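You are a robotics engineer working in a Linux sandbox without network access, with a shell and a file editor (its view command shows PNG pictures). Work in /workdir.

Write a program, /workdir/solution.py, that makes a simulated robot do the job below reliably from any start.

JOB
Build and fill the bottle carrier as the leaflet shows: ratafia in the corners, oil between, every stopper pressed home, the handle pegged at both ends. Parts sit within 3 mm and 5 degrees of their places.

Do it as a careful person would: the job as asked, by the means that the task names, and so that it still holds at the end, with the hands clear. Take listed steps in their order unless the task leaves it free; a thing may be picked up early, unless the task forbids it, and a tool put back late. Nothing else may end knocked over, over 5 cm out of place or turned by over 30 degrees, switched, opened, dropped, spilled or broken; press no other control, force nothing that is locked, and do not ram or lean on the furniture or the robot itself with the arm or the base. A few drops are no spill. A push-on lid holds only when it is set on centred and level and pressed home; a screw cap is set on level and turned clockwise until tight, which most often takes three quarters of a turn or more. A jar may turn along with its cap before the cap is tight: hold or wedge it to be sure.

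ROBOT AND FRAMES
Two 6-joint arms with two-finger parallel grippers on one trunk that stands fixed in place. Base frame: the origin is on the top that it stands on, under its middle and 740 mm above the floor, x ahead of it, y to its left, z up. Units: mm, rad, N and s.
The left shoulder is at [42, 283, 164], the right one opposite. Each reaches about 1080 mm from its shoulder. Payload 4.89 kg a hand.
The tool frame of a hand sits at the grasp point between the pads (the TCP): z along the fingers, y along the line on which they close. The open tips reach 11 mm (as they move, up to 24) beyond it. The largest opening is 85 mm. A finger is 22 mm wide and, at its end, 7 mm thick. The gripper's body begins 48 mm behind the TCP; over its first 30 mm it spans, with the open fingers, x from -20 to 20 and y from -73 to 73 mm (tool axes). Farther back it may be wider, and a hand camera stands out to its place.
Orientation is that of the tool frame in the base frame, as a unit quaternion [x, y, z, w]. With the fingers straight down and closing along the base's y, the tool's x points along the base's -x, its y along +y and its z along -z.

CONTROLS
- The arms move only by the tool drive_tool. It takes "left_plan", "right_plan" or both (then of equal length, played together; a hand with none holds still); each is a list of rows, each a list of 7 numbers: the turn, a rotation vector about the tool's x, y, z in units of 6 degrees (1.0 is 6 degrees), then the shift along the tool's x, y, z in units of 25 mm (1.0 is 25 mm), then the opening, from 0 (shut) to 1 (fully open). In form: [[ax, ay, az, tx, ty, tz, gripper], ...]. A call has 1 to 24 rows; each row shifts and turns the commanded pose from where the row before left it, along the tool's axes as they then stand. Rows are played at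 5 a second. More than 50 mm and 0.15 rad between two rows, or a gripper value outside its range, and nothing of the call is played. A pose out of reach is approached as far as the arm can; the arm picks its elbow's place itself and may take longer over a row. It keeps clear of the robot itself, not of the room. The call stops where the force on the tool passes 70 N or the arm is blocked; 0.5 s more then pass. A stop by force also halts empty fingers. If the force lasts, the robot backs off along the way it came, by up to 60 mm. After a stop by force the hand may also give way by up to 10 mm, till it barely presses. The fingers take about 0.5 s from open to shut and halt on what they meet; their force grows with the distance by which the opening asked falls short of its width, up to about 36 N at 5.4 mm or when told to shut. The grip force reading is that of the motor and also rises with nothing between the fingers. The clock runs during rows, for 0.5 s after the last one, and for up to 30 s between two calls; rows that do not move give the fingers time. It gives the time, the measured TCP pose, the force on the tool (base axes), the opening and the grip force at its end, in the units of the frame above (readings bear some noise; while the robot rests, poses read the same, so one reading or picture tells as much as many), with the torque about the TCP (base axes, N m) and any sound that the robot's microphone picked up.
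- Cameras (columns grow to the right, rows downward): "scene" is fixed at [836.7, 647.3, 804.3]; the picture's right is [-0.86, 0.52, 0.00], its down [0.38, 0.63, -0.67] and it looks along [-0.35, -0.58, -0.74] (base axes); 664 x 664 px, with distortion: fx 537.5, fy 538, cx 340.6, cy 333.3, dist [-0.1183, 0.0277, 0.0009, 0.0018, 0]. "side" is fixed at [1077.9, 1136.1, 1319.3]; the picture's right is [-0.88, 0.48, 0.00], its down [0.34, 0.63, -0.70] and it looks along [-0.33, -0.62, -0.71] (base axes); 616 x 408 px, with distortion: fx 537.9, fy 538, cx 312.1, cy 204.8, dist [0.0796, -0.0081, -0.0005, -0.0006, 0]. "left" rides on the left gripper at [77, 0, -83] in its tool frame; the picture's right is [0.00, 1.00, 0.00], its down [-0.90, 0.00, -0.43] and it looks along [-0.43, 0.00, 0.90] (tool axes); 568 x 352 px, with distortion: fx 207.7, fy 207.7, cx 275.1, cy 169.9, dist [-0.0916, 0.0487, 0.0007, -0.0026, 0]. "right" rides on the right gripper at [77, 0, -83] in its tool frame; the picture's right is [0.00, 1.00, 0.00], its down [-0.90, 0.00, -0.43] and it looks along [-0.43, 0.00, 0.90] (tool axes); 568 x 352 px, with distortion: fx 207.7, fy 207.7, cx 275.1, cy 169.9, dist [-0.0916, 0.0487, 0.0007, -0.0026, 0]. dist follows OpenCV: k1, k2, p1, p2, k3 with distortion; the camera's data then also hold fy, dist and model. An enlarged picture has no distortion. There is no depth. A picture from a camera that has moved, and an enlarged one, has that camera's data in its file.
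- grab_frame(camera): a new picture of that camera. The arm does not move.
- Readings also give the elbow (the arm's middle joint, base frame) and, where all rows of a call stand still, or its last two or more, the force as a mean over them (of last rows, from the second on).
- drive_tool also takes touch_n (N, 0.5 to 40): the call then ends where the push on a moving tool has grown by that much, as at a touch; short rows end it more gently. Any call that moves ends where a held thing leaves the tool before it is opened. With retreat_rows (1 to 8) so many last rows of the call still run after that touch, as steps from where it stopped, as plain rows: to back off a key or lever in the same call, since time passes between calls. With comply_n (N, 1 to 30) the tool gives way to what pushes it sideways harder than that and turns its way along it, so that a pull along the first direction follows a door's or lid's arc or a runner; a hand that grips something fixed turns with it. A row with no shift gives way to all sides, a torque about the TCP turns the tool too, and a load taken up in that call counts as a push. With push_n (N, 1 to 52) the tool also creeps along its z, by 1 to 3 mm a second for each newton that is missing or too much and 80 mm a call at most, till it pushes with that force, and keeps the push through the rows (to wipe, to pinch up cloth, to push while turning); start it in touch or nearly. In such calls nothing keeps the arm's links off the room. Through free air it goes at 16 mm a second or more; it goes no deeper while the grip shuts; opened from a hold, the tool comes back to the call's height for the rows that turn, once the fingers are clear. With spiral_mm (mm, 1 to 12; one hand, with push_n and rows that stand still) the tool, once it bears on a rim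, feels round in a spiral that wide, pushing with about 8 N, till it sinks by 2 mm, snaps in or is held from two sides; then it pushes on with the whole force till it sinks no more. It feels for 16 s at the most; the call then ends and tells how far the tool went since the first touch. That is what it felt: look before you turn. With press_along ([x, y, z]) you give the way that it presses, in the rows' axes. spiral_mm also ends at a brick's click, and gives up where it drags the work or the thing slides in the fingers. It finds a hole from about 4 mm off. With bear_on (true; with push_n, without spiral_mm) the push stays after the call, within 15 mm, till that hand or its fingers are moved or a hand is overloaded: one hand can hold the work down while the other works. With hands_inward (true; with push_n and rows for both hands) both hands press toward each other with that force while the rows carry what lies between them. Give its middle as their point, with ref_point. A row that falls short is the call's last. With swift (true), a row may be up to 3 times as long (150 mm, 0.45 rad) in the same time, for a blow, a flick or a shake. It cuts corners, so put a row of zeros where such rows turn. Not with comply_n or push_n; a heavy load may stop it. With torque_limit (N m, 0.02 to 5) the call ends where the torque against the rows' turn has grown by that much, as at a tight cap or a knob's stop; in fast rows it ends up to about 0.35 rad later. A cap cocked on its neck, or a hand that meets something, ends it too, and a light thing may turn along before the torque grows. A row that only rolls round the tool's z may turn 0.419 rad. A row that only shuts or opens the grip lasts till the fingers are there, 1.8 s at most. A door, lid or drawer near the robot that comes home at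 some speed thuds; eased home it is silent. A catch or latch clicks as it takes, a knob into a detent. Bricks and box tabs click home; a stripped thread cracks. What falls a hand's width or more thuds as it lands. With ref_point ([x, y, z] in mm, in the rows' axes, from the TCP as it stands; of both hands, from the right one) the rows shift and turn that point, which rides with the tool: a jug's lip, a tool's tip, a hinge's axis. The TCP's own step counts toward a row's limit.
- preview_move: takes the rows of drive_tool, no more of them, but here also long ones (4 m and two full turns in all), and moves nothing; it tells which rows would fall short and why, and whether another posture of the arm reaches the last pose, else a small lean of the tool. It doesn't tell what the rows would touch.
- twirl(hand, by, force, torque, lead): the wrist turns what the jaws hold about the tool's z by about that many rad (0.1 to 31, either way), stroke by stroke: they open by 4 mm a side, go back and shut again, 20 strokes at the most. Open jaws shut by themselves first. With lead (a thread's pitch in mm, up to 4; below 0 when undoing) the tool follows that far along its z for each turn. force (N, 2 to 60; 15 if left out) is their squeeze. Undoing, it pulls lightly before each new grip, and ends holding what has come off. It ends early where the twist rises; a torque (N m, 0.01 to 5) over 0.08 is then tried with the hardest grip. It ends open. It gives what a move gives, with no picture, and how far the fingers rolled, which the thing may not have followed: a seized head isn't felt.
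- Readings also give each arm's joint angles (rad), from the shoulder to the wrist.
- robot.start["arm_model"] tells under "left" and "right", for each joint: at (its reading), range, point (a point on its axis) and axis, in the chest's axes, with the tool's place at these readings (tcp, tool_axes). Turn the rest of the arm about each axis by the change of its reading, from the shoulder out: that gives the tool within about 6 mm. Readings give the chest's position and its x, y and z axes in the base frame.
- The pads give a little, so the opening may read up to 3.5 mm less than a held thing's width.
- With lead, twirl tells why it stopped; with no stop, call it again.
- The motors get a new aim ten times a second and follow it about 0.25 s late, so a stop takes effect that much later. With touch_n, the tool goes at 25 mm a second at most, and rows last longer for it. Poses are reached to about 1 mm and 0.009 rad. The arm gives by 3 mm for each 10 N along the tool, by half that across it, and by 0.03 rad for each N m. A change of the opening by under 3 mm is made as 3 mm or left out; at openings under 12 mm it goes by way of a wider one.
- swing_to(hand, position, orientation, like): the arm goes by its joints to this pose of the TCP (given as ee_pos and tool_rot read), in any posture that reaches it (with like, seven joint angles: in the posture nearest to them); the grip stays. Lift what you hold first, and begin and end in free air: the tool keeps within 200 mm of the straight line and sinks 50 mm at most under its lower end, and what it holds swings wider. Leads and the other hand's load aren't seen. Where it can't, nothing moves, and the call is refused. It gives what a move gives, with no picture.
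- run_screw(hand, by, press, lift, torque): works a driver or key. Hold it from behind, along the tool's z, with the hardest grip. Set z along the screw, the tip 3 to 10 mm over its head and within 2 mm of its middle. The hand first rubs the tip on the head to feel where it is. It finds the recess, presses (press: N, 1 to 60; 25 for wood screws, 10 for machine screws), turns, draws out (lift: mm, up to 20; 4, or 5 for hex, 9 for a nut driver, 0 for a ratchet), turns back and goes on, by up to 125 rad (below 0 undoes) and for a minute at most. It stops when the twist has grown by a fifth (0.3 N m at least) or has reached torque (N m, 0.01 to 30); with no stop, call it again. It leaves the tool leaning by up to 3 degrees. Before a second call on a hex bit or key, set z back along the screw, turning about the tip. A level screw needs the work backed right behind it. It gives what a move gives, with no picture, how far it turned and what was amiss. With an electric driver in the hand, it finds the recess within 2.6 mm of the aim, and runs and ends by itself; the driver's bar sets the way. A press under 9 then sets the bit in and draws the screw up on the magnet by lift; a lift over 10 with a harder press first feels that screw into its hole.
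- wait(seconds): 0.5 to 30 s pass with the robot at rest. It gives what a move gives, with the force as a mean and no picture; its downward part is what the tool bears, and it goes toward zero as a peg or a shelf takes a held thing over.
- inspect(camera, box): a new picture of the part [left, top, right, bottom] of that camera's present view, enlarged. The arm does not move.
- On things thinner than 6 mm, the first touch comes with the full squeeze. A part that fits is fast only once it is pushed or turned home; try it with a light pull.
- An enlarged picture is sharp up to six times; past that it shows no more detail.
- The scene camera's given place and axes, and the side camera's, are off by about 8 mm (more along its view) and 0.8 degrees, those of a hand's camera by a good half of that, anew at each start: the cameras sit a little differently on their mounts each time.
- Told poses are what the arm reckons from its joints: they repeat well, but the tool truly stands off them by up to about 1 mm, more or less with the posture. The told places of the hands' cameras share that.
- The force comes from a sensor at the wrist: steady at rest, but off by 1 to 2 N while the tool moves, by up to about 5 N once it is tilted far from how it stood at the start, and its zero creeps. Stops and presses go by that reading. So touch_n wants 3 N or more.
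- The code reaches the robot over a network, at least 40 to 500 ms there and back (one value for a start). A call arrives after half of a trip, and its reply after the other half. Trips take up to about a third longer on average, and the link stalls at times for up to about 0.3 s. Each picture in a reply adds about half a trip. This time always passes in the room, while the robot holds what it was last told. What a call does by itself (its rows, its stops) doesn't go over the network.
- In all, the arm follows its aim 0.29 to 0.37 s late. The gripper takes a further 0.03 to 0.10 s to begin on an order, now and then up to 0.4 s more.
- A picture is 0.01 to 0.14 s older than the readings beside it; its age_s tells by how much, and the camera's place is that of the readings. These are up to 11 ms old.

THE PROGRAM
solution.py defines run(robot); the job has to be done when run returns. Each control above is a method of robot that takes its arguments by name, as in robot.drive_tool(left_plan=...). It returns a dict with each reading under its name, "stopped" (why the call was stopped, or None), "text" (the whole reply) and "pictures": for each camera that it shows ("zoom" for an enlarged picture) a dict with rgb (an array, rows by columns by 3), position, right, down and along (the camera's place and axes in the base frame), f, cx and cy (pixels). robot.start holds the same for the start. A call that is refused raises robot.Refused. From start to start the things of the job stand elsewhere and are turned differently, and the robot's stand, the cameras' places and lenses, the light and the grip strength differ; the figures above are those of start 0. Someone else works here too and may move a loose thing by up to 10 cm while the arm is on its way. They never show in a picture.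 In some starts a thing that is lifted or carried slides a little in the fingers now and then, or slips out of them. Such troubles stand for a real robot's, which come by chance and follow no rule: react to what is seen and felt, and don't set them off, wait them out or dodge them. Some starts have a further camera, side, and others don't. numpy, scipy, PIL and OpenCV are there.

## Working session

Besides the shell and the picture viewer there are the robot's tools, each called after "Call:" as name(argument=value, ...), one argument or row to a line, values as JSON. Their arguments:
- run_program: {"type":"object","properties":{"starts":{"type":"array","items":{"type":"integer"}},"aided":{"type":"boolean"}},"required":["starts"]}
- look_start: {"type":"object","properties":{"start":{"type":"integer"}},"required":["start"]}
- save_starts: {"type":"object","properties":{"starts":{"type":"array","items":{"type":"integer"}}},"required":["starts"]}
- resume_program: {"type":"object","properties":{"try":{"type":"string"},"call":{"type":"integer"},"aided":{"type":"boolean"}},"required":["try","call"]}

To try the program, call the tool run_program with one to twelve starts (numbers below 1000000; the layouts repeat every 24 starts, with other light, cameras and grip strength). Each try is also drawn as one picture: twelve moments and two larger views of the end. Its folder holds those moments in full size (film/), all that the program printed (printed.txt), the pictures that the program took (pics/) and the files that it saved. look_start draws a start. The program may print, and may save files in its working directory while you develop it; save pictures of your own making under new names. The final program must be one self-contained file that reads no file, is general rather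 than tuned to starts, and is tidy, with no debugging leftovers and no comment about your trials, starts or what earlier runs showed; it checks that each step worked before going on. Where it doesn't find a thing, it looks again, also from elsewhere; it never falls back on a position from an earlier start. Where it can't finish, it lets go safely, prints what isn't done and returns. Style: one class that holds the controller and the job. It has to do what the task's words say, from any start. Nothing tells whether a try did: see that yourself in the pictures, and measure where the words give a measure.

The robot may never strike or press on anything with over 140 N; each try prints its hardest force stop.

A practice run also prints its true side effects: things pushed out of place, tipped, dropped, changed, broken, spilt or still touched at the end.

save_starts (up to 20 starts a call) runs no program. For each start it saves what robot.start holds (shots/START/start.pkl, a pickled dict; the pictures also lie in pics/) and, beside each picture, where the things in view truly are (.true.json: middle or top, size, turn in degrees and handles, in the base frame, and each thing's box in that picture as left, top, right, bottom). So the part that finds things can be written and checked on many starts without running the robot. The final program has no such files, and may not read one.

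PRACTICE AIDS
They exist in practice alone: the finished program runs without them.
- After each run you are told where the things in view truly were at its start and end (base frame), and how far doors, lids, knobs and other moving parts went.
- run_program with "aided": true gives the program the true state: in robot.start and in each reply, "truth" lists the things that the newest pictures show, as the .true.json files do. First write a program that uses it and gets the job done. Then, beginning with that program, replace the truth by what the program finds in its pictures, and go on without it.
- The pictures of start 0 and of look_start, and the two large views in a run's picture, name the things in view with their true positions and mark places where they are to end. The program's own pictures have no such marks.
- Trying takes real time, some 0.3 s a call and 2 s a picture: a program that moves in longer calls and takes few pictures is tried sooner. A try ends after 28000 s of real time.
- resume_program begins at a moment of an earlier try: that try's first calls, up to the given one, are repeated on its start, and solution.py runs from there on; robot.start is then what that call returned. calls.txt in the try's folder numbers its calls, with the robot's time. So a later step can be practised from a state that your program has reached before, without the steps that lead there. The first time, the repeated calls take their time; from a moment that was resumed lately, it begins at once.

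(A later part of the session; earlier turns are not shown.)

```bash
cd /workdir && cat dev/p3_*.py dev/p4_*.py
```

```text
# ---------------------------------------------------------------- fitting shapes to pictures

def make_view(picture, pose, blockers=()):
    """An undistorted picture with its camera's pose and the blocks that hide parts of it."""
    return Bag(rgb=picture["rgb"], pose=pose, f=picture["f"], centre=np.array([picture["cx"], picture["cy"]]),
               blockers=list(blockers), slopes={})


def project(view, points):
    local = (points - view.pose[:3, 3]) @ view.pose[:3, :3]
    return view.centre + view.f * local[..., :2] / np.maximum(local[..., 2:], 1.0)


def in_picture(view, pixels, border=3):
    height, width = view.rgb.shape[:2]
    return ((pixels >= border) & (pixels < [width - 1 - border, height - 1 - border])).all(axis=-1)


def sample(image, pixels):
    where = pixels.astype(np.float32).reshape(-1, pixels.shape[-2], 2)
    values = cv2.remap(image, where, None, cv2.INTER_LINEAR, borderMode=cv2.BORDER_REPLICATE)
    return values.reshape(pixels.shape[:-1] + image.shape[2:])


def contrast(view, pixels, normals, blur, tone):
    """How strong an edge with each normal is at its pixels, relative to the brightness there."""
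    key = round(blur, 1)
    if key not in view.slopes:
        smooth = cv2.GaussianBlur(view.rgb.astype(np.float32), (0, 0), key)
        level = cv2.GaussianBlur(smooth.mean(axis=2), (0, 0), 2 * key + 2)[..., None] + 20
        view.slopes[key] = [cv2.Scharr(smooth, -1, *d) * (key + 0.7) / (13 * level) for d in ((1, 0), (0, 1))]
    across = sum(sample(image, pixels) * normals[..., k:k + 1] for k, image in enumerate(view.slopes[key]))
    return np.linalg.norm(across, axis=-1) / 1.5 if tone is None else np.maximum(-across @ tone, 0)


def outline(part, pose, view, blockers=()):
    """The edge samples of a part that a view shows: points on the part, and outward normals in the picture."""
    eye = apply(inv(pose), view.pose[:3, 3])
    edges = part.edges
    rays = unit(eye - edges[:, :3])
    front1, front2 = (edges[:, 6:9] * rays).sum(1) > 0, (edges[:, 9:12] * rays).sum(1) > 0
    crease = front1 & front2
    keep = ((front1 != front2) | (crease & (edges[:, 12] > 0))) & (abs((edges[:, 3:6] * rays).sum(1)) < 0.97)
    keep &= in_picture(view, project(view, apply(pose, edges[:, :3])), 5)
    edges, crease = edges[keep], crease[keep]
    outward = edges[:, 9:12] + edges[:, 6:9] * np.where(crease, -1, 1)[:, None]
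    points = apply(pose, edges[:, :3])
    seen = ~hidden(eye, edges[:, :3] + 0.7 * (edges[:, 6:9] + edges[:, 9:12]), part.blocks)
    seen &= ~hidden(view.pose[:3, 3], points, view.blockers + list(blockers))
    pixels = project(view, points)
    along = unit(project(view, points + edges[:, 3:6] @ pose[:3, :3].T * 0.1) - pixels)
    normals = np.c_[-along[:, 1], along[:, 0]]
    side = ((project(view, points + outward @ pose[:3, :3].T * 0.1) - pixels) * normals).sum(1)
    return edges[seen, :3], (normals * np.where(side < 0, -1, 1)[:, None])[seen]


def match(part, pose, view, reach, blockers=()):
    """The picture's edge next to each visible sample, within reach (pixels)."""
    points, normals = outline(part, pose, view, blockers)
    if not len(points):
        return Bag(points=points, normals=normals, pixels=normals, found=np.zeros(0, bool), offset=np.zeros(0))
    pixels = project(view, apply(pose, points))
    steps = np.arange(-np.ceil(reach) - 1, np.ceil(reach) + 1.1, 0.5)
    spots = pixels[:, None] + normals[:, None] * steps[:, None]
    along = np.c_[-normals[:, 1], normals[:, 0]][:, None] * 1.5
    profile = sum(contrast(view, spots + along * k, normals[:, None], 0.8, part.tone) for k in (-1, 0, 1)) / 3
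    inner = profile[:, 1:-1]
    peaks = (inner >= profile[:, :-2]) & (inner > profile[:, 2:])
    best = (np.sqrt(inner) * peaks * np.exp(-(steps[1:-1] / reach) ** 2)).argmax(axis=1)
    before, top, after = (profile[np.arange(len(best)), best + k] for k in range(3))
    offset = steps[best + 1] + 0.25 * np.clip((before - after) / np.minimum(before - 2 * top + after, -1e-9), -1, 1)
    found = (top > 0.06) & (top >= before) & (top >= after)
    return Bag(points=points, normals=normals, pixels=pixels + normals * offset[:, None], found=found, offset=offset)


def misfit(view, pose, matches):
    return ((matches.pixels - project(view, apply(pose, matches.points))) * matches.normals).sum(1)[matches.found]


def scale_of(view, pose, part):
    """Pixels for each mm at the part."""
    return view.f / np.linalg.norm(apply(pose, part.edges[:, :3].mean(axis=0)) - view.pose[:3, 3])


def sweep(part, pose, views, span, pivot, blockers, budget):
    """The pose on a grid of +-span round the given one whose edges agree best with the views."""
    arms = part.edges[:, :3] - pivot
    travel = span * np.r_[1, 1, 1, [np.linalg.norm(np.cross(axis, arms), axis=1).max() for axis in (X, Y, Z)]]
    pitch = 0.7
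    while np.prod(2 * np.round(travel / pitch) + 1) > budget:
        pitch *= 1.1
    ticks = [np.linspace(-s, s, 2 * n + 1) if n else [0] for s, n in zip(span, np.round(travel / pitch).astype(int))]
    steps = np.stack(np.meshgrid(*ticks), -1).reshape(-1, 6)
    turns = Rotation.from_rotvec(steps[:, 3:]).as_matrix()
    score = np.zeros(len(steps))
    for view in views:
        points, normals = outline(part, pose, view, blockers)
        if len(points) > 5:
            every = len(points) // 160 + 1
            tried = (points[::every] - pivot) @ turns.transpose(0, 2, 1) + steps[:, None, :3] + pivot
            blur = np.clip(0.45 * pitch * scale_of(view, pose, part), 0.8, 8)
            strength = contrast(view, project(view, apply(pose, tried)), normals[::every], blur, part.tone)
            score += np.tanh(strength / 0.2).sum(axis=1) * np.sqrt(every)
    score *= 1 - 0.04 * ((steps / np.maximum(span, 1e-9)) ** 2).max(axis=1)
    return pose @ shift(*pivot) @ nudge(steps[score.argmax()]) @ shift(*-pivot), pitch


def fit(part, guess, views, span, pivot=(0, 0, 0), blockers=(), budget=2500):
    """The part's pose within about +-span (shift, turn about the pivot, in its own axes) of the guess.

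    Also gives the share of its edges that the pictures bear out, their count and the pose's covariance.
    """
    span, pivot = np.asarray(span, float), np.asarray(pivot, float)
    pose, pitch = sweep(part, guess, views, span, pivot, blockers, budget)
    free = span > 0
    prior = np.diag(1 / span[free] ** 2)
    about = lambda step: shift(*pivot) @ nudge(step) @ shift(*-pivot)
    for reach in (max(1.5 * pitch, 1.5), max(0.7 * pitch, 0.9), 0.6, 0.4):
        scales = [scale_of(view, pose, part) for view in views]
        sets = [match(part, pose, view, max(1.8, reach * s), blockers) for view, s in zip(views, scales)]
        width = np.concatenate([np.full(m.found.sum(), max(0.6, 0.35 * reach * s)) for m, s in zip(sets, scales)])
        errors = lambda at: np.concatenate([misfit(view, at, m) for view, m in zip(views, sets)])
        error = errors(pose)
        slope = np.array([(error - errors(pose @ about(d * 1e-3))) * 1e3 for d in np.eye(6)[free]]).T
        step, drift = np.zeros(6), step_of(shift(*-pivot) @ inv(guess) @ pose @ shift(*pivot))[free]
        for _ in range(6):
            weight = 0.25 / (1 + ((error - slope @ step[free]) / width) ** 2) ** 2
            normal = slope.T @ (slope * weight[:, None]) + prior
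            step[free] = np.linalg.solve(normal, slope.T @ (weight * error) - prior @ drift)
        pose = pose @ about(step)
    close = abs(errors(pose)) < 2 * width
    covariance = np.zeros((6, 6))
    covariance[np.ix_(free, free)] = np.linalg.inv(normal)
    return Bag(pose=pose, share=close.sum() / max(1, sum(len(m.points) for m in sets)), count=close.sum(),
               covariance=covariance)


def calibrate(mount, pad_views, views, carrier):
    """The camera's pose on its hand that best explains its pictures of the pads and of the carrier."""
    part, scale = SHAPES["carrier"], np.array([1, 1, 1, 0.01, 0.01, 0.01])
    fits = [fit(part, carrier, [view], [12, 12, 0, 0, 0, 4 * DEG]) for view in views]
    sights = [(view, f.pose) for view, f in zip(views, fits) if f.count > 100 and f.share > 0.5]
    for reach in (5, 3, 3):
        pads = [(view, match(PADS, view.tool, view, reach)) for view in pad_views]
        rims = [(view, match(part, pose, view, 2)) for view, pose in sights]

        def errors(step):
            for view in pad_views + views:
                view.pose = view.tool @ mount @ nudge(step[:6] * scale)
            at = carrier @ flat(step[6], step[7], step[8] / 100)
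            return np.concatenate([misfit(view, view.tool, m) / 2 for view, m in pads]
                                  + [misfit(view, at, m) for view, m in rims] + [step / 20])

        step = optimize.least_squares(errors, np.zeros(9), loss="cauchy", f_scale=0.5).x
        errors(step)
        mount, carrier = mount @ nudge(step[:6] * scale), carrier @ flat(step[6], step[7], step[8] / 100)
        sights = [(view, carrier) for view, _ in sights]
    return mount if len(sights) > 1 else None


# ---------------------------------------------------------------- searching the table

TABLE = np.array([[-60.0, -600.0], [740.0, 600.0]])


def level_grid(corners, z, pitch):
    return np.stack(np.meshgrid(*(np.arange(a, b, pitch) for a, b in corners.T), [z], indexing="ij"), -1)[:, :, 0]


def tints(view):
    """A picture's colours as log ratios to the bare table's, which is the greenest large area in it."""
    if not hasattr(view, "tints"):
        logs = np.log(view.rgb.astype(np.float32) + 8)
        pixels = project(view, level_grid(TABLE, 0, 8))
        colours = sample(logs, pixels)[in_picture(view, pixels)]
        warmth = colours[:, 0] - colours[:, 1]
        view.tints = logs - np.median(colours[abs(warmth - np.percentile(warmth, 20)) < 0.06], axis=0)
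    return view.tints


def uncovered_tints(view, blocks=()):
    """A picture's tints, infinite where its blockers or the blocks stand."""
    image = tints(view).copy()
    for block in view.blockers + list(blocks):
        corners = skin([block], 15 if block[2] else np.inf)
        if apply(inv(view.pose), corners)[:, 2].min() > 5:
            cv2.fillConvexPoly(image, cv2.convexHull(project(view, corners).astype(np.int32)), (np.inf,) * 3)
    return image


def colours_of(tint):
    """How light, how warm and how yellow tints are; those that are not known count as the table's."""
    red, green, blue = np.moveaxis(np.nan_to_num(tint, posinf=0), -1, 0)
    return Bag(light=red, warm=red - green, yellow=green - blue)


def colours_at(views, points):
    """The colours in which most of the views show a grid of points."""
    images, strips = [uncovered_tints(view) for view in views], []
    for strip in np.array_split(points, len(points) // 40 + 1):
        pixels = [project(view, strip) for view in views]
        layers = np.sort(np.stack([np.where(in_picture(view, at)[..., None], sample(image, at), np.inf)
                                   for view, image, at in zip(views, images, pixels)], -1))
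        count = np.isfinite(layers).sum(axis=-1, keepdims=True)
        strips.append(sum(np.take_along_axis(layers, k, -1) for k in (np.maximum(count - 1, 0) // 2, count // 2)) / 2)
    return colours_of(np.vstack(strips)[..., 0])


def ramp(value, low, high):
    return np.clip((value - low) / (high - low), 0, 1)


def pale_wood(c):
    return np.maximum(c.light + c.warm, -0.2) * ramp(c.yellow, 0.7, 0.45) * ramp(c.warm, 0.0, 0.25)


def brown(c):
    return 2.2 * np.clip(c.warm, 0, 0.42) * ramp(c.light, 0.7, 0.5) * ramp(c.yellow, 0.5, 0.3)


def paper(c):
    return ramp(c.light, 0.1, 0.6) * ramp(c.warm, 0.4, 0.3) * ramp(c.yellow, 0.4, 0.2)


def lightness(c):
    return np.clip(c.light, -2, 0.3) + 2


def dots(*corners, count=12):
    """Points along the path through the corners."""
    corners = np.array(corners, float)
    return np.vstack([np.linspace(a, b, count, endpoint=len(corners) == 2) for a, b in zip(corners, corners[1:])])


def outline_dots(x, y, count=8):
    return dots((x, y), (-x, y), (-x, -y), (x, -y), (x, y), count=count)


def arc(radius, start=0.0, length=2 * np.pi):
    angles = start + np.linspace(0, length, 10, endpoint=False)
    return radius * np.c_[np.cos(angles), np.sin(angles)]


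def half_arcs(radius):
    return [arc(radius, k * np.pi / 2, np.pi) for k in range(4)]


def sign(colour, z, base, period, on, off, pitch=2.0):
    """How a part whose origin is at height base shows at height z: spots with the colour, and spots without."""
    return Bag(colour=colour, z=z, base=base, period=period, on=on, off=off, pitch=pitch)


def bar_sign(z, base, half, gap):
    on = [dots((0, 0), (s * (half - 24), 0), count=6) for s in SIDES]
    on += [dots((s * (half - 22), 0), (s * (half - 3), 0), count=5) for s in SIDES]
    off = [dots((-half, s * gap), (half, s * gap)) for s in SIDES]
    off.append(np.vstack([dots((s * (half + 6), 0), (s * (half + 13), 0), count=3) for s in SIDES]))
    return sign(pale_wood, z, base, np.pi, on, off)


SIGNS = {
    "leaflet": sign(paper, 4, 0, 2 * np.pi, [dots((-7, 0), (-7, s * 202)) for s in SIDES],
                    [dots((7, -200), (7, 200), count=20)] + [dots((-5, s * 218), (-20, s * 232), count=4) for s in SIDES], 4),
    "carrier": sign(pale_wood, RIM, 0, np.pi, [outline_dots(81, 54.5)], [outline_dots(92, 65.5)]),
    "handle": bar_sign(176, 12, 92, 20),
    "long divider": bar_sign(60, 12, 76, 10),
    "short divider": bar_sign(60, 12, 50, 10),
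    "cork": sign(pale_wood, 34, 6, 0, [arc(4), arc(10)], half_arcs(19)),
    "bottle": sign(lightness, BOTTLE_HEIGHT - 1, 0, 0, half_arcs(10.5), [arc(2), arc(5.5)], 1.5),
    "peg": sign(brown, 12, 9, 2 * np.pi, [outline_dots(6, 6, 2), dots((11, 0), (25, 0), count=5)],
                [dots((15, 10), (30, 10), (38, 0), (30, -10), (15, -10), count=3),
                 dots((8, 16), (-16, 16), (-16, -16), (8, -16), count=4)], 1.5),
}


def table_top(views):
    """The outline of the table, as far as the views show it."""
    grid = level_grid(TABLE, 0, 6)
    colours = colours_at(views, grid)
    bare = (colours.warm < 0.08) & (abs(colours.yellow) < 0.12) & (abs(colours.light) < 0.6) & (colours.light != 0)
    return cv2.convexHull(grid[ndimage.binary_opening(bare, iterations=3)][:, :2].astype(np.float32))


def within(outline, point):
    """How far a point lies inside an outline."""
    return cv2.pointPolygonTest(outline, (float(point[0]), float(point[1])), True)


def spots(kind, views, corners, table, known, most):
    """The poses on the table, outside of the known blocks, at which the views look most like a part."""
    look = SIGNS[kind]
    grid = level_grid(corners, look.z, look.pitch)
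    plan = look.colour(colours_at(views, grid)).astype(np.float32)
    on_table = cv2.fillConvexPoly(np.zeros(plan.shape, np.uint8), ((table - corners[0]) / look.pitch).astype(np.int32)[..., ::-1], 1)
    anchors, stride = np.flatnonzero((plan > 0.3) & (on_table > 0)), (plan.shape[1], 1)
    reach = max(np.linalg.norm(region, axis=1).max() for region in look.on) / look.pitch
    rows = []
    for yaw in np.linspace(0, look.period, int(look.period * reach / 1.3) + 1, endpoint=False):
        regions = [np.round(region @ turn(Z * yaw)[:2, :2].T / look.pitch).astype(int) @ stride for region in look.on + look.off]
        middles, weakest, strongest = anchors - regions[0][0], np.full(len(anchors), np.inf), np.zeros(len(anchors))
        for k, region in enumerate(regions):
            mean = sum(plan.take(middles + offset, mode="clip") for offset in region) / len(region)
            weakest, strongest = (np.minimum(weakest, mean), strongest) if k < len(look.on) else (weakest, np.maximum(strongest, mean))
            keep = weakest - strongest > 0.3
            middles, weakest, strongest = middles[keep], weakest[keep], strongest[keep]
        rows.append(np.c_[grid.reshape(-1, 3).take(middles, axis=0, mode="clip")[:, :2], np.full(len(middles), yaw), weakest - strongest])
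    rows, found = np.vstack(rows), []
    while len(rows) and len(found) < most:
        x, y, yaw, score = rows[rows[:, 3].argmax()]
        rows = rows[np.hypot(rows[:, 0] - x, rows[:, 1] - y) > 24]
        if within(table, (x, y)) > 5 and distance_to(known, np.array([[x, y, z] for z in (4, 30, 60)])).min() > 5:
            found.append((flat(x, y, yaw, look.base), score))
    return found


def holds_oil(views, bottle):
    points = apply(bottle, level_grid(np.array([[-6, -6], [7, 7]]), 75, 3))
    return np.median(colours_at(views, points).yellow) > 0.5


def best_views(views, pose, most=5):
    """The views that show a place from nearest by."""
    point = pose[:3, 3] + Z * 40
    showing = [view for view in views if in_picture(view, project(view, point), 15)
               and not hidden(view.pose[:3, 3], point[None], view.blockers)[0]]
    return sorted(showing, key=lambda view: np.linalg.norm(view.pose[:3, 3] - point))[:most]


def find(kind, views, corners, table, known, most, least):
    """The poses of up to so many parts of a kind that have at least that merit, the likeliest first."""
    found = []
    for pose, score in spots(kind, views, corners, table, known, most + 3):
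        seen_in = best_views(views, pose)
        if seen_in:
            spin = 4 * DEG * (SIGNS[kind].period > 0) * (1 + 2 * (kind == "peg"))
            result = fit(SHAPES[kind], pose, seen_in, [6, 6, 0, 0, 0, spin], blockers=known, budget=600)
            found.append((score * (result.share * result.count / (result.count + 50 * result.share + 1)) ** 2, result.pose))
    return [pose for merit, pose in sorted(found, key=lambda item: -item[0])[:most] if merit > least]


# ---------------------------------------------------------------- searching for a part that has fallen

def evidence(kind, view, known):
    """A picture that is 1 where a part's colour shows, -1 on the bare table and 0 where known blocks stand."""
    tint = uncovered_tints(view, known)
    colours = colours_of(tint)
    value = 1.15 * ramp(SIGNS[kind].colour(colours), 0.45, 0.7) - 0.85 * ramp(colours.warm, 0.25, 0.12) - 0.15
    return np.pad(np.where(np.isfinite(tint[..., 0]), value, 0)[1:-1, 1:-1], 1).astype(np.float32)


def clouds(kind, views, table, known):
    """Sets of points above the table that the views agree to show in a part's colour, the largest first."""
    grid = np.array([level_grid(TABLE, z, 5) for z in np.arange(4, SHAPES[kind].skin[:, 2].max() + 35, 8)])
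    votes, voters = np.zeros((2,) + grid.shape[:-1])
    for view in views:
        vote = sample(evidence(kind, view, known), project(view, grid))
        votes, voters = votes + vote, voters + abs(vote)
    labels, _ = ndimage.label((votes > 2.5) & (votes > 0.7 * voters), np.ones((3, 3, 3)))
    found = [grid[cells] for cells in ndimage.value_indices(labels, ignore_value=0).values()]
    found = [cloud for cloud in found if len(cloud) > 5 and within(table, cloud.mean(axis=0)) > 0]
    return sorted(found, key=len, reverse=True)


def surface(part, count, dice):
    """Points spread evenly over a part's surface, and their normals."""
    points = dice.uniform(part.skin.min(axis=0), part.skin.max(axis=0), (100 * count, 3))
    points = points[abs(distance_to(part.blocks, points) + 0.5) < 0.5][:count]
    slopes = [distance_to(part.blocks, points + step) - distance_to(part.blocks, points - step) for step in np.eye(3) / 10]
    return points, unit(np.stack(slopes, -1))


def trace(kind, views, known, cloud):
    """The pose, anyhow about the cloud, in which a part fills its colour's patch in the views; as fit gives it."""
    part, dice = SHAPES[kind], np.random.default_rng(0)
    points, normals = surface(part, 150, dice)
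    middle, size = points.mean(axis=0), np.linalg.norm(points.std(axis=0))
    images = [evidence(kind, view, known) for view in views]

    def filling(turns, places, blur):
        at = (points - middle) @ turns.transpose(0, 2, 1) + places[:, None]
        score = np.minimum(at[..., 2].min(axis=1) + 2, 0) / 50
        for view, image in zip(views, images):
            smooth = cv2.GaussianBlur(image, (0, 0), blur * view.f / np.linalg.norm(view.pose[:3, 3] - cloud[0]))
            facing = abs((unit(places - view.pose[:3, 3])[:, None] @ turns)[:, 0] @ normals.T)
            score += (facing * sample(smooth, project(view, at))).mean(axis=1) / len(views)
        return score

    turns = Rotation.from_quat(dice.normal(size=(600, 4))).as_matrix()
    places = dice.choice(cloud, len(turns)) - (turns @ dice.choice(points - middle, len(turns))[..., None])[..., 0]
    for stride in np.geomspace(size / 2, 0.6, 30):
        steps = dice.normal(size=(len(turns), 8, 6)) * stride * np.linspace(0, 1, 8)[:, None]
        turns = Rotation.from_rotvec(steps[..., 3:].reshape(-1, 3) / size).as_matrix() @ turns.repeat(8, axis=0)
        places = (places[:, None] + steps[..., :3]).reshape(-1, 3)
        scores = filling(turns, places, 0.5 + stride / 3).reshape(-1, 8)
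        best = (8 * np.arange(len(scores)) + scores.argmax(axis=1))[np.argsort(-scores.max(axis=1))]
        turns, places = turns[best[:len(best) * 9 // 10]], places[best[:len(best) * 9 // 10]]
    results = []
    for rotation, place in zip(turns[:3], places):
        for flip in (0 * X, X, Y, Z):
            guess = nudge(np.r_[place, Rotation.from_matrix(rotation).as_rotvec()]) @ turn(flip * np.pi) @ shift(*-middle)
            result = fit(part, guess, views, [2.5] * 3 + [3 / size] * 3, middle, known, 800)
            result.merit = result.share * filling(result.pose[None, :3, :3], apply(result.pose, middle)[None], 0.5)[0]
            results.append(result)
    return max(results, key=lambda result: result.merit)
```

```bash
cd /workdir && cat dev/p5_*.py
```

```text
# ---------------------------------------------------------------- the controller and the job

OPEN = 85.0
HIGH = 430.0
AMPLE = 22.0
LIFT = 35.0
WIDE_BOX, PADS_BOX = (85, 0, 465, 235), (145, 150, 405, 311)
TRIES = 4
# Where a part's tip tries to enter, in rounds with a new look before each.
OFFSETS = np.array([[(0, 0), (0, 0), (0.5, 0), (-0.5, 0), (0, 0.5)], [(0, 0), (0, -0.5), (0.9, 0.4), (-0.9, -0.4), (-0.4, 0.9)],
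                    [(0.4, -0.9), (1.4, 0), (-1.4, 0), (0, 1.3), (0, -1.3)]])
HOLDERS = {"long divider": "rack", "short divider": "rack", "cork": "tray", "handle": "stand"}


class Trouble(Exception):
    """A step did not work out."""


class CarrierJob:
    def __init__(self, robot):
        self.robot = robot
        self.read = robot.start
        chest = shift(*robot.start["chest position"])
        chest[:3, :3] = np.array(robot.start["chest axes"], float).T
        self.arms = {hand: self.arm_from(robot.start["arm_model"][hand], chest) for hand in HANDS}
        self.aim = {hand: self.tool(hand) for hand in HANDS}
        self.jaws = {hand: OPEN for hand in HANDS}
        self.load = {hand: None for hand in HANDS}
        self.mount = {hand: CAMERA.copy() for hand in HANDS}
        self.lens = {hand: robot.start["pictures"][hand] for hand in HANDS}
        self.told_mount = {hand: [inv(self.tool(hand)) @ camera_pose(self.lens[hand])] for hand in HANDS}
        self.barred = {hand: [] for hand in HANDS}
        self.skins = {}
        self.things = []
        self.walls = walls(np.inf, True) + walls(np.inf, False)[1:]
        self.table = None
        self.carrier = None
        self.seats = seats()

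    # ------------------------------------------------------------ readings

    @staticmethod
    def arm_from(model, chest):
        tool = shift(*model["tcp"])
        tool[:3, :3] = Rotation.from_matrix(np.array(model["tool_axes"], float).T).as_matrix()
        spheres = arm_spheres(model)
        return Bag(at=np.array(model["at"], float), range=np.array(model["range"], float), tool=chest @ tool,
                   points=apply(chest, model["point"]), axes=unit(np.array(model["axis"], float) @ chest[:3, :3].T),
                   links=spheres[:, 0].astype(int), middles=apply(chest, spheres[:, 1:4]), radii=spheres[:, 4])

    def tool(self, hand):
        pose = shift(*self.read[hand + "_ee_pos"])
        pose[:3, :3] = Rotation.from_quat(self.read[hand + "_tool_rot"]).as_matrix()
        return pose

    def angles(self, hand):
        return np.array(self.read[hand + "_joint angles"], float)

    def force(self, hand):
        return np.array(self.read[hand + "_force"], float)

    def width(self, hand):
        return max(self.read[hand + "_width"], 0.0)

    @staticmethod
    def other(hand):
        return HANDS[hand == HANDS[0]]

    def all_of(self, kind, where=None):
        return [t for t in self.things if t.kind == kind and where in (None, t.where)]

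    # ------------------------------------------------------------ keeping clear

    def blocks_of(self, *kinds):
        return [b for t in self.things if t.kind in kinds for b in placed(t.pose, SHAPES[t.kind].blocks)]

    def obstacles(self, skip=()):
        things = [t for t in self.things if t.where != "hand" and not any(t is s for s in skip)]
        return POST + self.walls + [b for t in things for b in placed(t.pose, SHAPES[t.kind].blocks)]

    def spheres(self, hand, angles):
        """The middles and radii of the spheres round an arm, the hand's last."""
        arm = self.arms[hand]
        poses = link_poses(arm, angles)
        links = poses[arm.links]
        middles = (links[:, :3, :3] @ arm.middles[..., None])[..., 0] + links[:, :3, 3]
        middles = np.vstack([middles, apply(poses[-1] @ arm.tool, HAND_SPHERES[:, :3])])
        return middles, np.r_[arm.radii, HAND_SPHERES[:, 3]]

    def hand_skin(self, width):
        if round(width) not in self.skins:
            self.skins[round(width)] = skin(hand_blocks(round(width)) + CAMERA_BODY, 11)
        return self.skins[round(width)]

    def arm_room(self, hand, angles, packed, rival):
        """How near an arm's links come to the packed blocks, to its own hand and to the other arm."""
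        if angles is None:
            return -np.inf
        middles, radii = self.spheres(hand, angles)
        links, last = slice(0, -len(HAND_SPHERES)), slice(-len(HAND_SPHERES) - 6, None)
        upper = np.flatnonzero(self.arms[hand].links <= 1)
        room = (distances(packed, middles[links]) - radii[links]).min()
        room = min(room, gap((middles[upper], radii[upper]), (middles[last], radii[last])))
        return room if rival is None else min(room, gap((middles, radii), rival) - 12)

    def gauge(self, hand, width, blocks, carried=None, rival=None):
        """A function that tells how much room, up to AMPLE, the arm, the hand and its load have at a pose."""
        packed, own = pack(blocks), self.hand_skin(width)
        points = own if carried is None else np.vstack([own, carried])
        cells, cell_of = np.unique(np.round(points / 30) * 30, axis=0, return_inverse=True)

        def room(pose, angles):
            least = min(AMPLE, self.arm_room(hand, angles, packed, rival), apply(pose, own)[:, 2].min() + 6)
            close = distances(packed, apply(pose, cells)) < least + 26
            if close.any():
                near = [column[close.any(axis=1)] for column in packed]
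                least = min(least, distances(near, apply(pose, points[close.any(axis=0)[cell_of.ravel()]])).min())
            return least

        return Bag(hand=hand, room=room, lowest=lambda pose: apply(pose, points)[:, 2].min(), laden=carried is not None)

    def present_gauge(self, hand):
        return self.gauge(hand, self.jaws[hand], self.obstacles(), self.carried(hand), self.rival(hand))

    def posture(self, hand, pose):
        """The joint angles for a pose, whichever way the wrist has to turn to get there."""
        arm = self.arms[hand]
        seed = arm.at.copy()
        seed[-1] += wrap(heading_of(pose) - heading_of(arm.tool)) * np.sign(arm.axes[-1, 2])
        return follow(arm, seed, pose, unwind=True)

    def postures(self, hand, angles, poses):
        """The joint angles at poses that follow closely on one another; None from where they are out of reach."""
        for pose in poses:
            angles = None if angles is None else follow(self.arms[hand], angles, pose)
            yield angles

    def room(self, gauge, poses, enough=0.0):
        """The least room along the poses; the search ends once it is not enough."""
        least = AMPLE
        for pose, angles in zip(poses, self.postures(gauge.hand, self.posture(gauge.hand, poses[0]), poses)):
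            least = min(least, gauge.room(pose, angles))
            if least <= enough:
                break
        return least

    def carried(self, hand):
        thing = self.load[hand]
        return None if thing is None else apply(thing.grip, SHAPES[thing.kind].skin)

    def rival(self, hand, pose=None):
        """The spheres round the other arm as it stands, or as it would with its tool at a pose."""
        other = self.other(hand)
        return self.spheres(other, self.angles(other) if pose is None else self.posture(other, pose))

    def home(self, hand):
        base = self.arms[hand].points[0]
        return hand_pose([base[0] + 350, base[1] * 0.61, HIGH + 80])

    def corners(self, gauge, start, goal):
        """Poses that a way may pass: above its ends, farther out, toward the other arm, and at home."""
        base, home = self.arms[gauge.hand].points[0], self.home(gauge.hand)
        poses = [start, goal] + [home] * (not gauge.laden)
        for end in (start, goal):
            out = unit((end[:3, 3] - base) * [1, 1, 0])
            rises = [45] + [z - gauge.lowest(end) for z in (155, 210, 290) if z > gauge.lowest(end) + 10]
            asides = (0 * X, out * 110, out * 220, out * -90, Y * -120 * np.sign(base[1]))
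            poses += [shift(*aside + Z * rise) @ end for rise in rises for aside in asides]
            poses.append(shift(*(home - end)[:3, 3]) @ end)
        return [Bag(pose=pose, low=gauge.lowest(pose), heading=heading_of(pose), rows=None) for pose in poses]

    def stretch(self, gauge, a, b, ends):
        """The rows from one corner to the next and by how much they lack good room; None if they are not clear."""
        if not hasattr(b, "angles"):
            b.angles = self.posture(gauge.hand, b.pose)
            b.room = gauge.room(b.pose, b.angles)
        allowed = lambda pose, slope: min(end.room - 2 + np.linalg.norm((pose - end.pose)[:3, 3]) * slope for end in ends)
        if b.room < min(4, allowed(b.pose, 0.025)):
            return None
        spin = (b.angles[-1] - a.angles[-1]) * np.sign(self.arms[gauge.hand].axes[-1, 2])
        laps = round((spin - wrap(b.heading - a.heading)) / (2 * np.pi))
        pace = 20 if min(a.low, b.low) < 190 and apart(a.pose, b.pose) > 20 else 30 if gauge.laden else 48
        rows, lack = line(a.pose, b.pose, pace, 0.11 if gauge.laden else 0.14, laps, ease=True), 0.0
        for pose, angles in zip(rows, self.postures(gauge.hand, a.angles, rows)):
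            room = gauge.room(pose, angles)
            if room < min(4, allowed(pose, 0.025)):
                return None
            lack = max(lack, min(15, allowed(pose, 0.08)) - room)
        return rows, lack

    def route(self, gauge, start, goal):
        """The rows' poses on a clear way, or None. Short ways that pass above the bottles are preferred."""
        corners = self.corners(gauge, start, goal)
        first, last = ends = corners[:2]
        for end in ends:
            end.angles = self.posture(gauge.hand, end.pose)
            end.room = gauge.room(end.pose, end.angles)
        if last.room < 0 or first.angles is None:
            return None
        length = lambda a, b: np.linalg.norm((a.pose - b.pose)[:3, 3]) + 40 * (a is not b)
        risk = lambda a, b: apart(a.pose, b.pose) * np.interp(min(a.low, b.low), (140, 154, 209), (3, 0.5, 0))
        queue = [(0.0, 0, 0, 0.0, [])]
        while queue:
            guess, here, before, cost, rows = heapq.heappop(queue)
            corner = corners[here]
            if corner.rows is None and rows is None:
                found = self.stretch(gauge, corners[before], corner, ends)
                if found:
                    toll = 25 * found[1]
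                    heapq.heappush(queue, (guess + toll, here, before, cost + toll, corners[before].rows + found[0]))
            elif corner.rows is None:
                corner.rows = rows
                if corner is last:
                    return rows
                for k, then in enumerate(corners):
                    total = cost + length(corner, then) + risk(corner, then)
                    heapq.heappush(queue, (total + 1.2 * length(then, last), k, here, total, None))
        return None

    # ------------------------------------------------------------ moving

    def drive(self, hand, poses, width=None, **options):
        """Plays the poses as rows; returns why the robot stopped, or None."""
        if len(self.clear_part(hand, poses)) < len(poses):
            raise Trouble(f"the {hand} arm has no room for its move")
        self.jaws[hand] = self.jaws[hand] if width is None else width
        for first in range(0, len(poses), 24):
            chain = [self.aim[hand]] + poses[first:first + 24]
            steps = [step_of(inv(a) @ b) for a, b in zip(chain, chain[1:])]
            rows = [np.r_[s[3:] / (6 * DEG), s[:3] / 25, self.jaws[hand] / OPEN].tolist() for s in steps]
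            self.read = self.call("drive_tool", **{hand + "_plan": rows}, **options)
            stopped = self.read["stopped"]
            self.aim[hand] = self.tool(hand) if stopped else chain[-1]
            if stopped and "row's line" in stopped:
                way = unit(chain[-1][:3, 3] - chain[0][:3, 3])
                self.aim[hand] = shift(*way * (way @ (self.tool(hand) - chain[0])[:3, 3])) @ chain[0]
            self.check_loads()
            short = "out of reach" in self.read["text"] and np.linalg.norm((self.tool(hand) - self.aim[hand])[:3, 3]) > 2.5
            if short or (stopped and "blocked" in stopped):
                self.aim[hand] = self.tool(hand)
                self.barred[hand].append(self.aim[hand])
                raise Trouble(f"the {hand} arm could not go on")
            if stopped:
                return stopped
        return None

    def call(self, control, **arguments):
        try:
            return getattr(self.robot, control)(**arguments)
        except self.robot.Refused as refusal:
            raise Trouble(f"{control} was refused: {refusal}") from None

    def check_loads(self):
        """Notices a part that has left the fingers."""
        for hand, thing in self.load.items():
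            if thing and self.width(hand) < thing.grasp.thick / 2:
                thing.where, self.load[hand] = "fixed" if thing is self.carrier else "lost", None
                self.things = [t for t in self.things if t.where != "lost"]
                raise Trouble(f"the {thing.kind} slipped out of the fingers")

    def move(self, hand, goal, width=None, pace=25.0):
        """A straight move that ends at rest in free air."""
        self.glide(hand, line(self.aim[hand], goal, pace, 0.11, ease=True), width)

    def glide(self, hand, poses, width=None, **options):
        stopped = self.drive(hand, poses + poses[-1:], width, **options)
        error, astray = step_of(inv(self.aim[hand]) @ self.tool(hand)), unlike(self.aim[hand], self.tool(hand))
        self.aim[hand] = self.aim[hand] @ nudge(error * (1.0 if astray > 2.5 else 0.3))
        if stopped or astray > 15:
            raise Trouble(f"the {hand} hand did not get where it was sent: {stopped}")

    def clear_part(self, hand, poses):
        """The first of the poses, for as long as the arm's links stay clear."""
        packed, rival, angles = pack(self.obstacles()), self.rival(hand), self.angles(hand)
        limit = min(self.arm_room(hand, angles, packed, rival), 0) - 2
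        clear = [self.arm_room(hand, at, packed, rival) > limit for at in self.postures(hand, angles, poses)]
        return poses[:(clear + [False]).index(False)]

    def rise(self, hand, height):
        """Lifts a hand straight up by that much, or as far as its arm has room."""
        poses = self.clear_part(hand, line(self.aim[hand], shift(z=height) @ self.aim[hand], 15, ease=True))
        if height > 0 and poses:
            self.glide(hand, poses)

    def go(self, hand, goal, width=None, **options):
        """Takes the hand to the goal round everything known, if there is a way; returns whether there was."""
        poses = self.route(self.present_gauge(hand), self.aim[hand], goal)
        if poses:
            self.glide(hand, poses, width, **options)
        return bool(poses)

    def travel(self, hand, goal, **options):
        if not self.go(hand, goal, **options):
            self.make_way(hand)
            if not self.go(hand, goal, **options):
                raise Trouble(f"no clear way for the {hand} hand")

    def park(self, hand):
        """Takes a hand up and aside, keeping what it holds upright; returns whether it is there."""
        goal = self.home(hand)
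        if self.load[hand]:
            goal = shift(*(goal - self.aim[hand])[:3, 3]) @ self.aim[hand]
        return np.linalg.norm((goal - self.aim[hand])[:3, 3]) < 10 or self.go(hand, goal)

    def make_way(self, hand):
        """Parks the other hand; this one goes first if it has to."""
        if not self.park(self.other(hand)):
            self.park(hand)
            self.park(self.other(hand))

    def set_jaws(self, hand, width):
        self.drive(hand, [self.aim[hand]] * 3, width)

    def settle(self, hand, goal, tolerance=0.6, tip=(0, 0, 0), back=Z):
        """Corrects the aim until a point of the tool really stands as it would at the goal.

        The joints stick on small steps, so each correction comes in anew from a little way back.
        """
        for _ in range(4):
            miss = apply(goal, tip) - apply(self.tool(hand), tip)
            twist = step_of(inv(self.tool(hand)) @ goal)[3:]
            twist *= abs(twist) > np.array([0.45, 0.45, 0.22]) * DEG
            if np.linalg.norm(miss - 0.7 * back * (back @ miss)) < tolerance and not twist.any():
                return
            gain = 1.0 if np.linalg.norm(miss) > 1.5 else 0.7
            aim = shift(*miss * gain) @ self.aim[hand] @ shift(*tip) @ turn(twist * 0.8) @ shift(*-np.array(tip))
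            if self.drive(hand, line(self.aim[hand], shift(*back * 5) @ aim, 10, 0.05) + [shift(*back * 2) @ aim, aim, aim]):
                raise Trouble(f"the {hand} hand was stopped while it was aiming")

    def feel(self, hand, way, force, pace=4.0):
        """Moves by the way (base axes) until the push has grown by the force; returns whether it did."""
        poses = self.clear_part(hand, line(self.aim[hand], shift(*way) @ self.aim[hand], pace))
        return self.drive(hand, poses, touch_n=force) is not None

    def spiral(self, hand, way):
        """Pushes lightly along the way and feels round until the held part sinks in."""
        along = self.aim[hand][:3, :3].T @ way
        self.drive(hand, [self.aim[hand]] * 3, push_n=8, spiral_mm=3, press_along=along.tolist())
        self.aim[hand] = self.tool(hand)

    # ------------------------------------------------------------ looking

    def camera(self, hand):
        return self.tool(hand) @ self.mount[hand]

    def snap(self, hand, box):
        """An enlarged picture of a part of the hand camera's view."""
        picture = self.call("inspect", camera=hand, box=[int(round(v)) for v in box])["pictures"]["zoom"]
        told = camera_pose(picture)
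        self.told_mount[hand].append(inv(self.tool(hand)) @ told)
        usual = CAMERA @ nudge(np.median([step_of(inv(CAMERA) @ m) for m in self.told_mount[hand]], axis=0))
        tool = told @ inv(usual)
        blockers = placed(tool, hand_blocks(self.width(hand) - 2.4 * bool(self.load[hand])))
        blockers += placed(self.tool(self.other(hand)), hand_blocks(self.width(self.other(hand))) + CAMERA_BODY)
        for side in HANDS:
            upper = np.flatnonzero(self.arms[side].links <= 1)[::2]
            middles, radii = self.spheres(side, self.angles(side))
            blockers += [(shift(*middles[k]), np.full(3, 0.85 * radii[k]), False) for k in upper]
        view = make_view(picture, tool @ self.mount[hand], blockers)
        view.hand, view.tool = hand, tool
        return view

    def look(self, hand, points, border=8.0):
        """A picture that just holds the points, with a border (mm) round them."""
        lens = self.lens[hand]
        local = apply(inv(self.camera(hand)), points)
        local[:, 2] = np.maximum(local[:, 2], 20)
        rays = np.vstack([local + [x, y, 0] for x in (-border, border) for y in (-border, border)])
        rays = np.clip(rays[:, :2] / rays[:, 2:], -1.6, 1.6)
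        k1, k2 = lens.get("dist", np.zeros(2))[:2]
        square = (rays ** 2).sum(axis=1, keepdims=True)
        pixels = rays * (1 + k1 * square + k2 * square ** 2) * lens["f"] + [lens["cx"], lens["cy"]]
        size = np.array(lens["rgb"].shape[1::-1], float)
        low, high = np.clip(pixels.min(axis=0), 0, size), np.clip(pixels.max(axis=0), 0, size)
        half = size / 2 * np.clip(((high - low) / size).max(), 1 / 5, 1)
        middle = np.clip((low + high) / 2, half, size - half)
        return self.snap(hand, np.r_[middle - half, middle + half])

    def facing(self, hand, point, distance, heading, lean, above=0.15):
        """The tool's pose from which the camera sees the point at that distance, just above its middle."""
        pose = hand_pose([0, 0, 0], heading, lean)
        camera = pose @ self.mount[hand]
        return shift(*(point - camera[:3, :3] @ unit(Z - Y * above) * distance - camera[:3, 3])) @ pose
```

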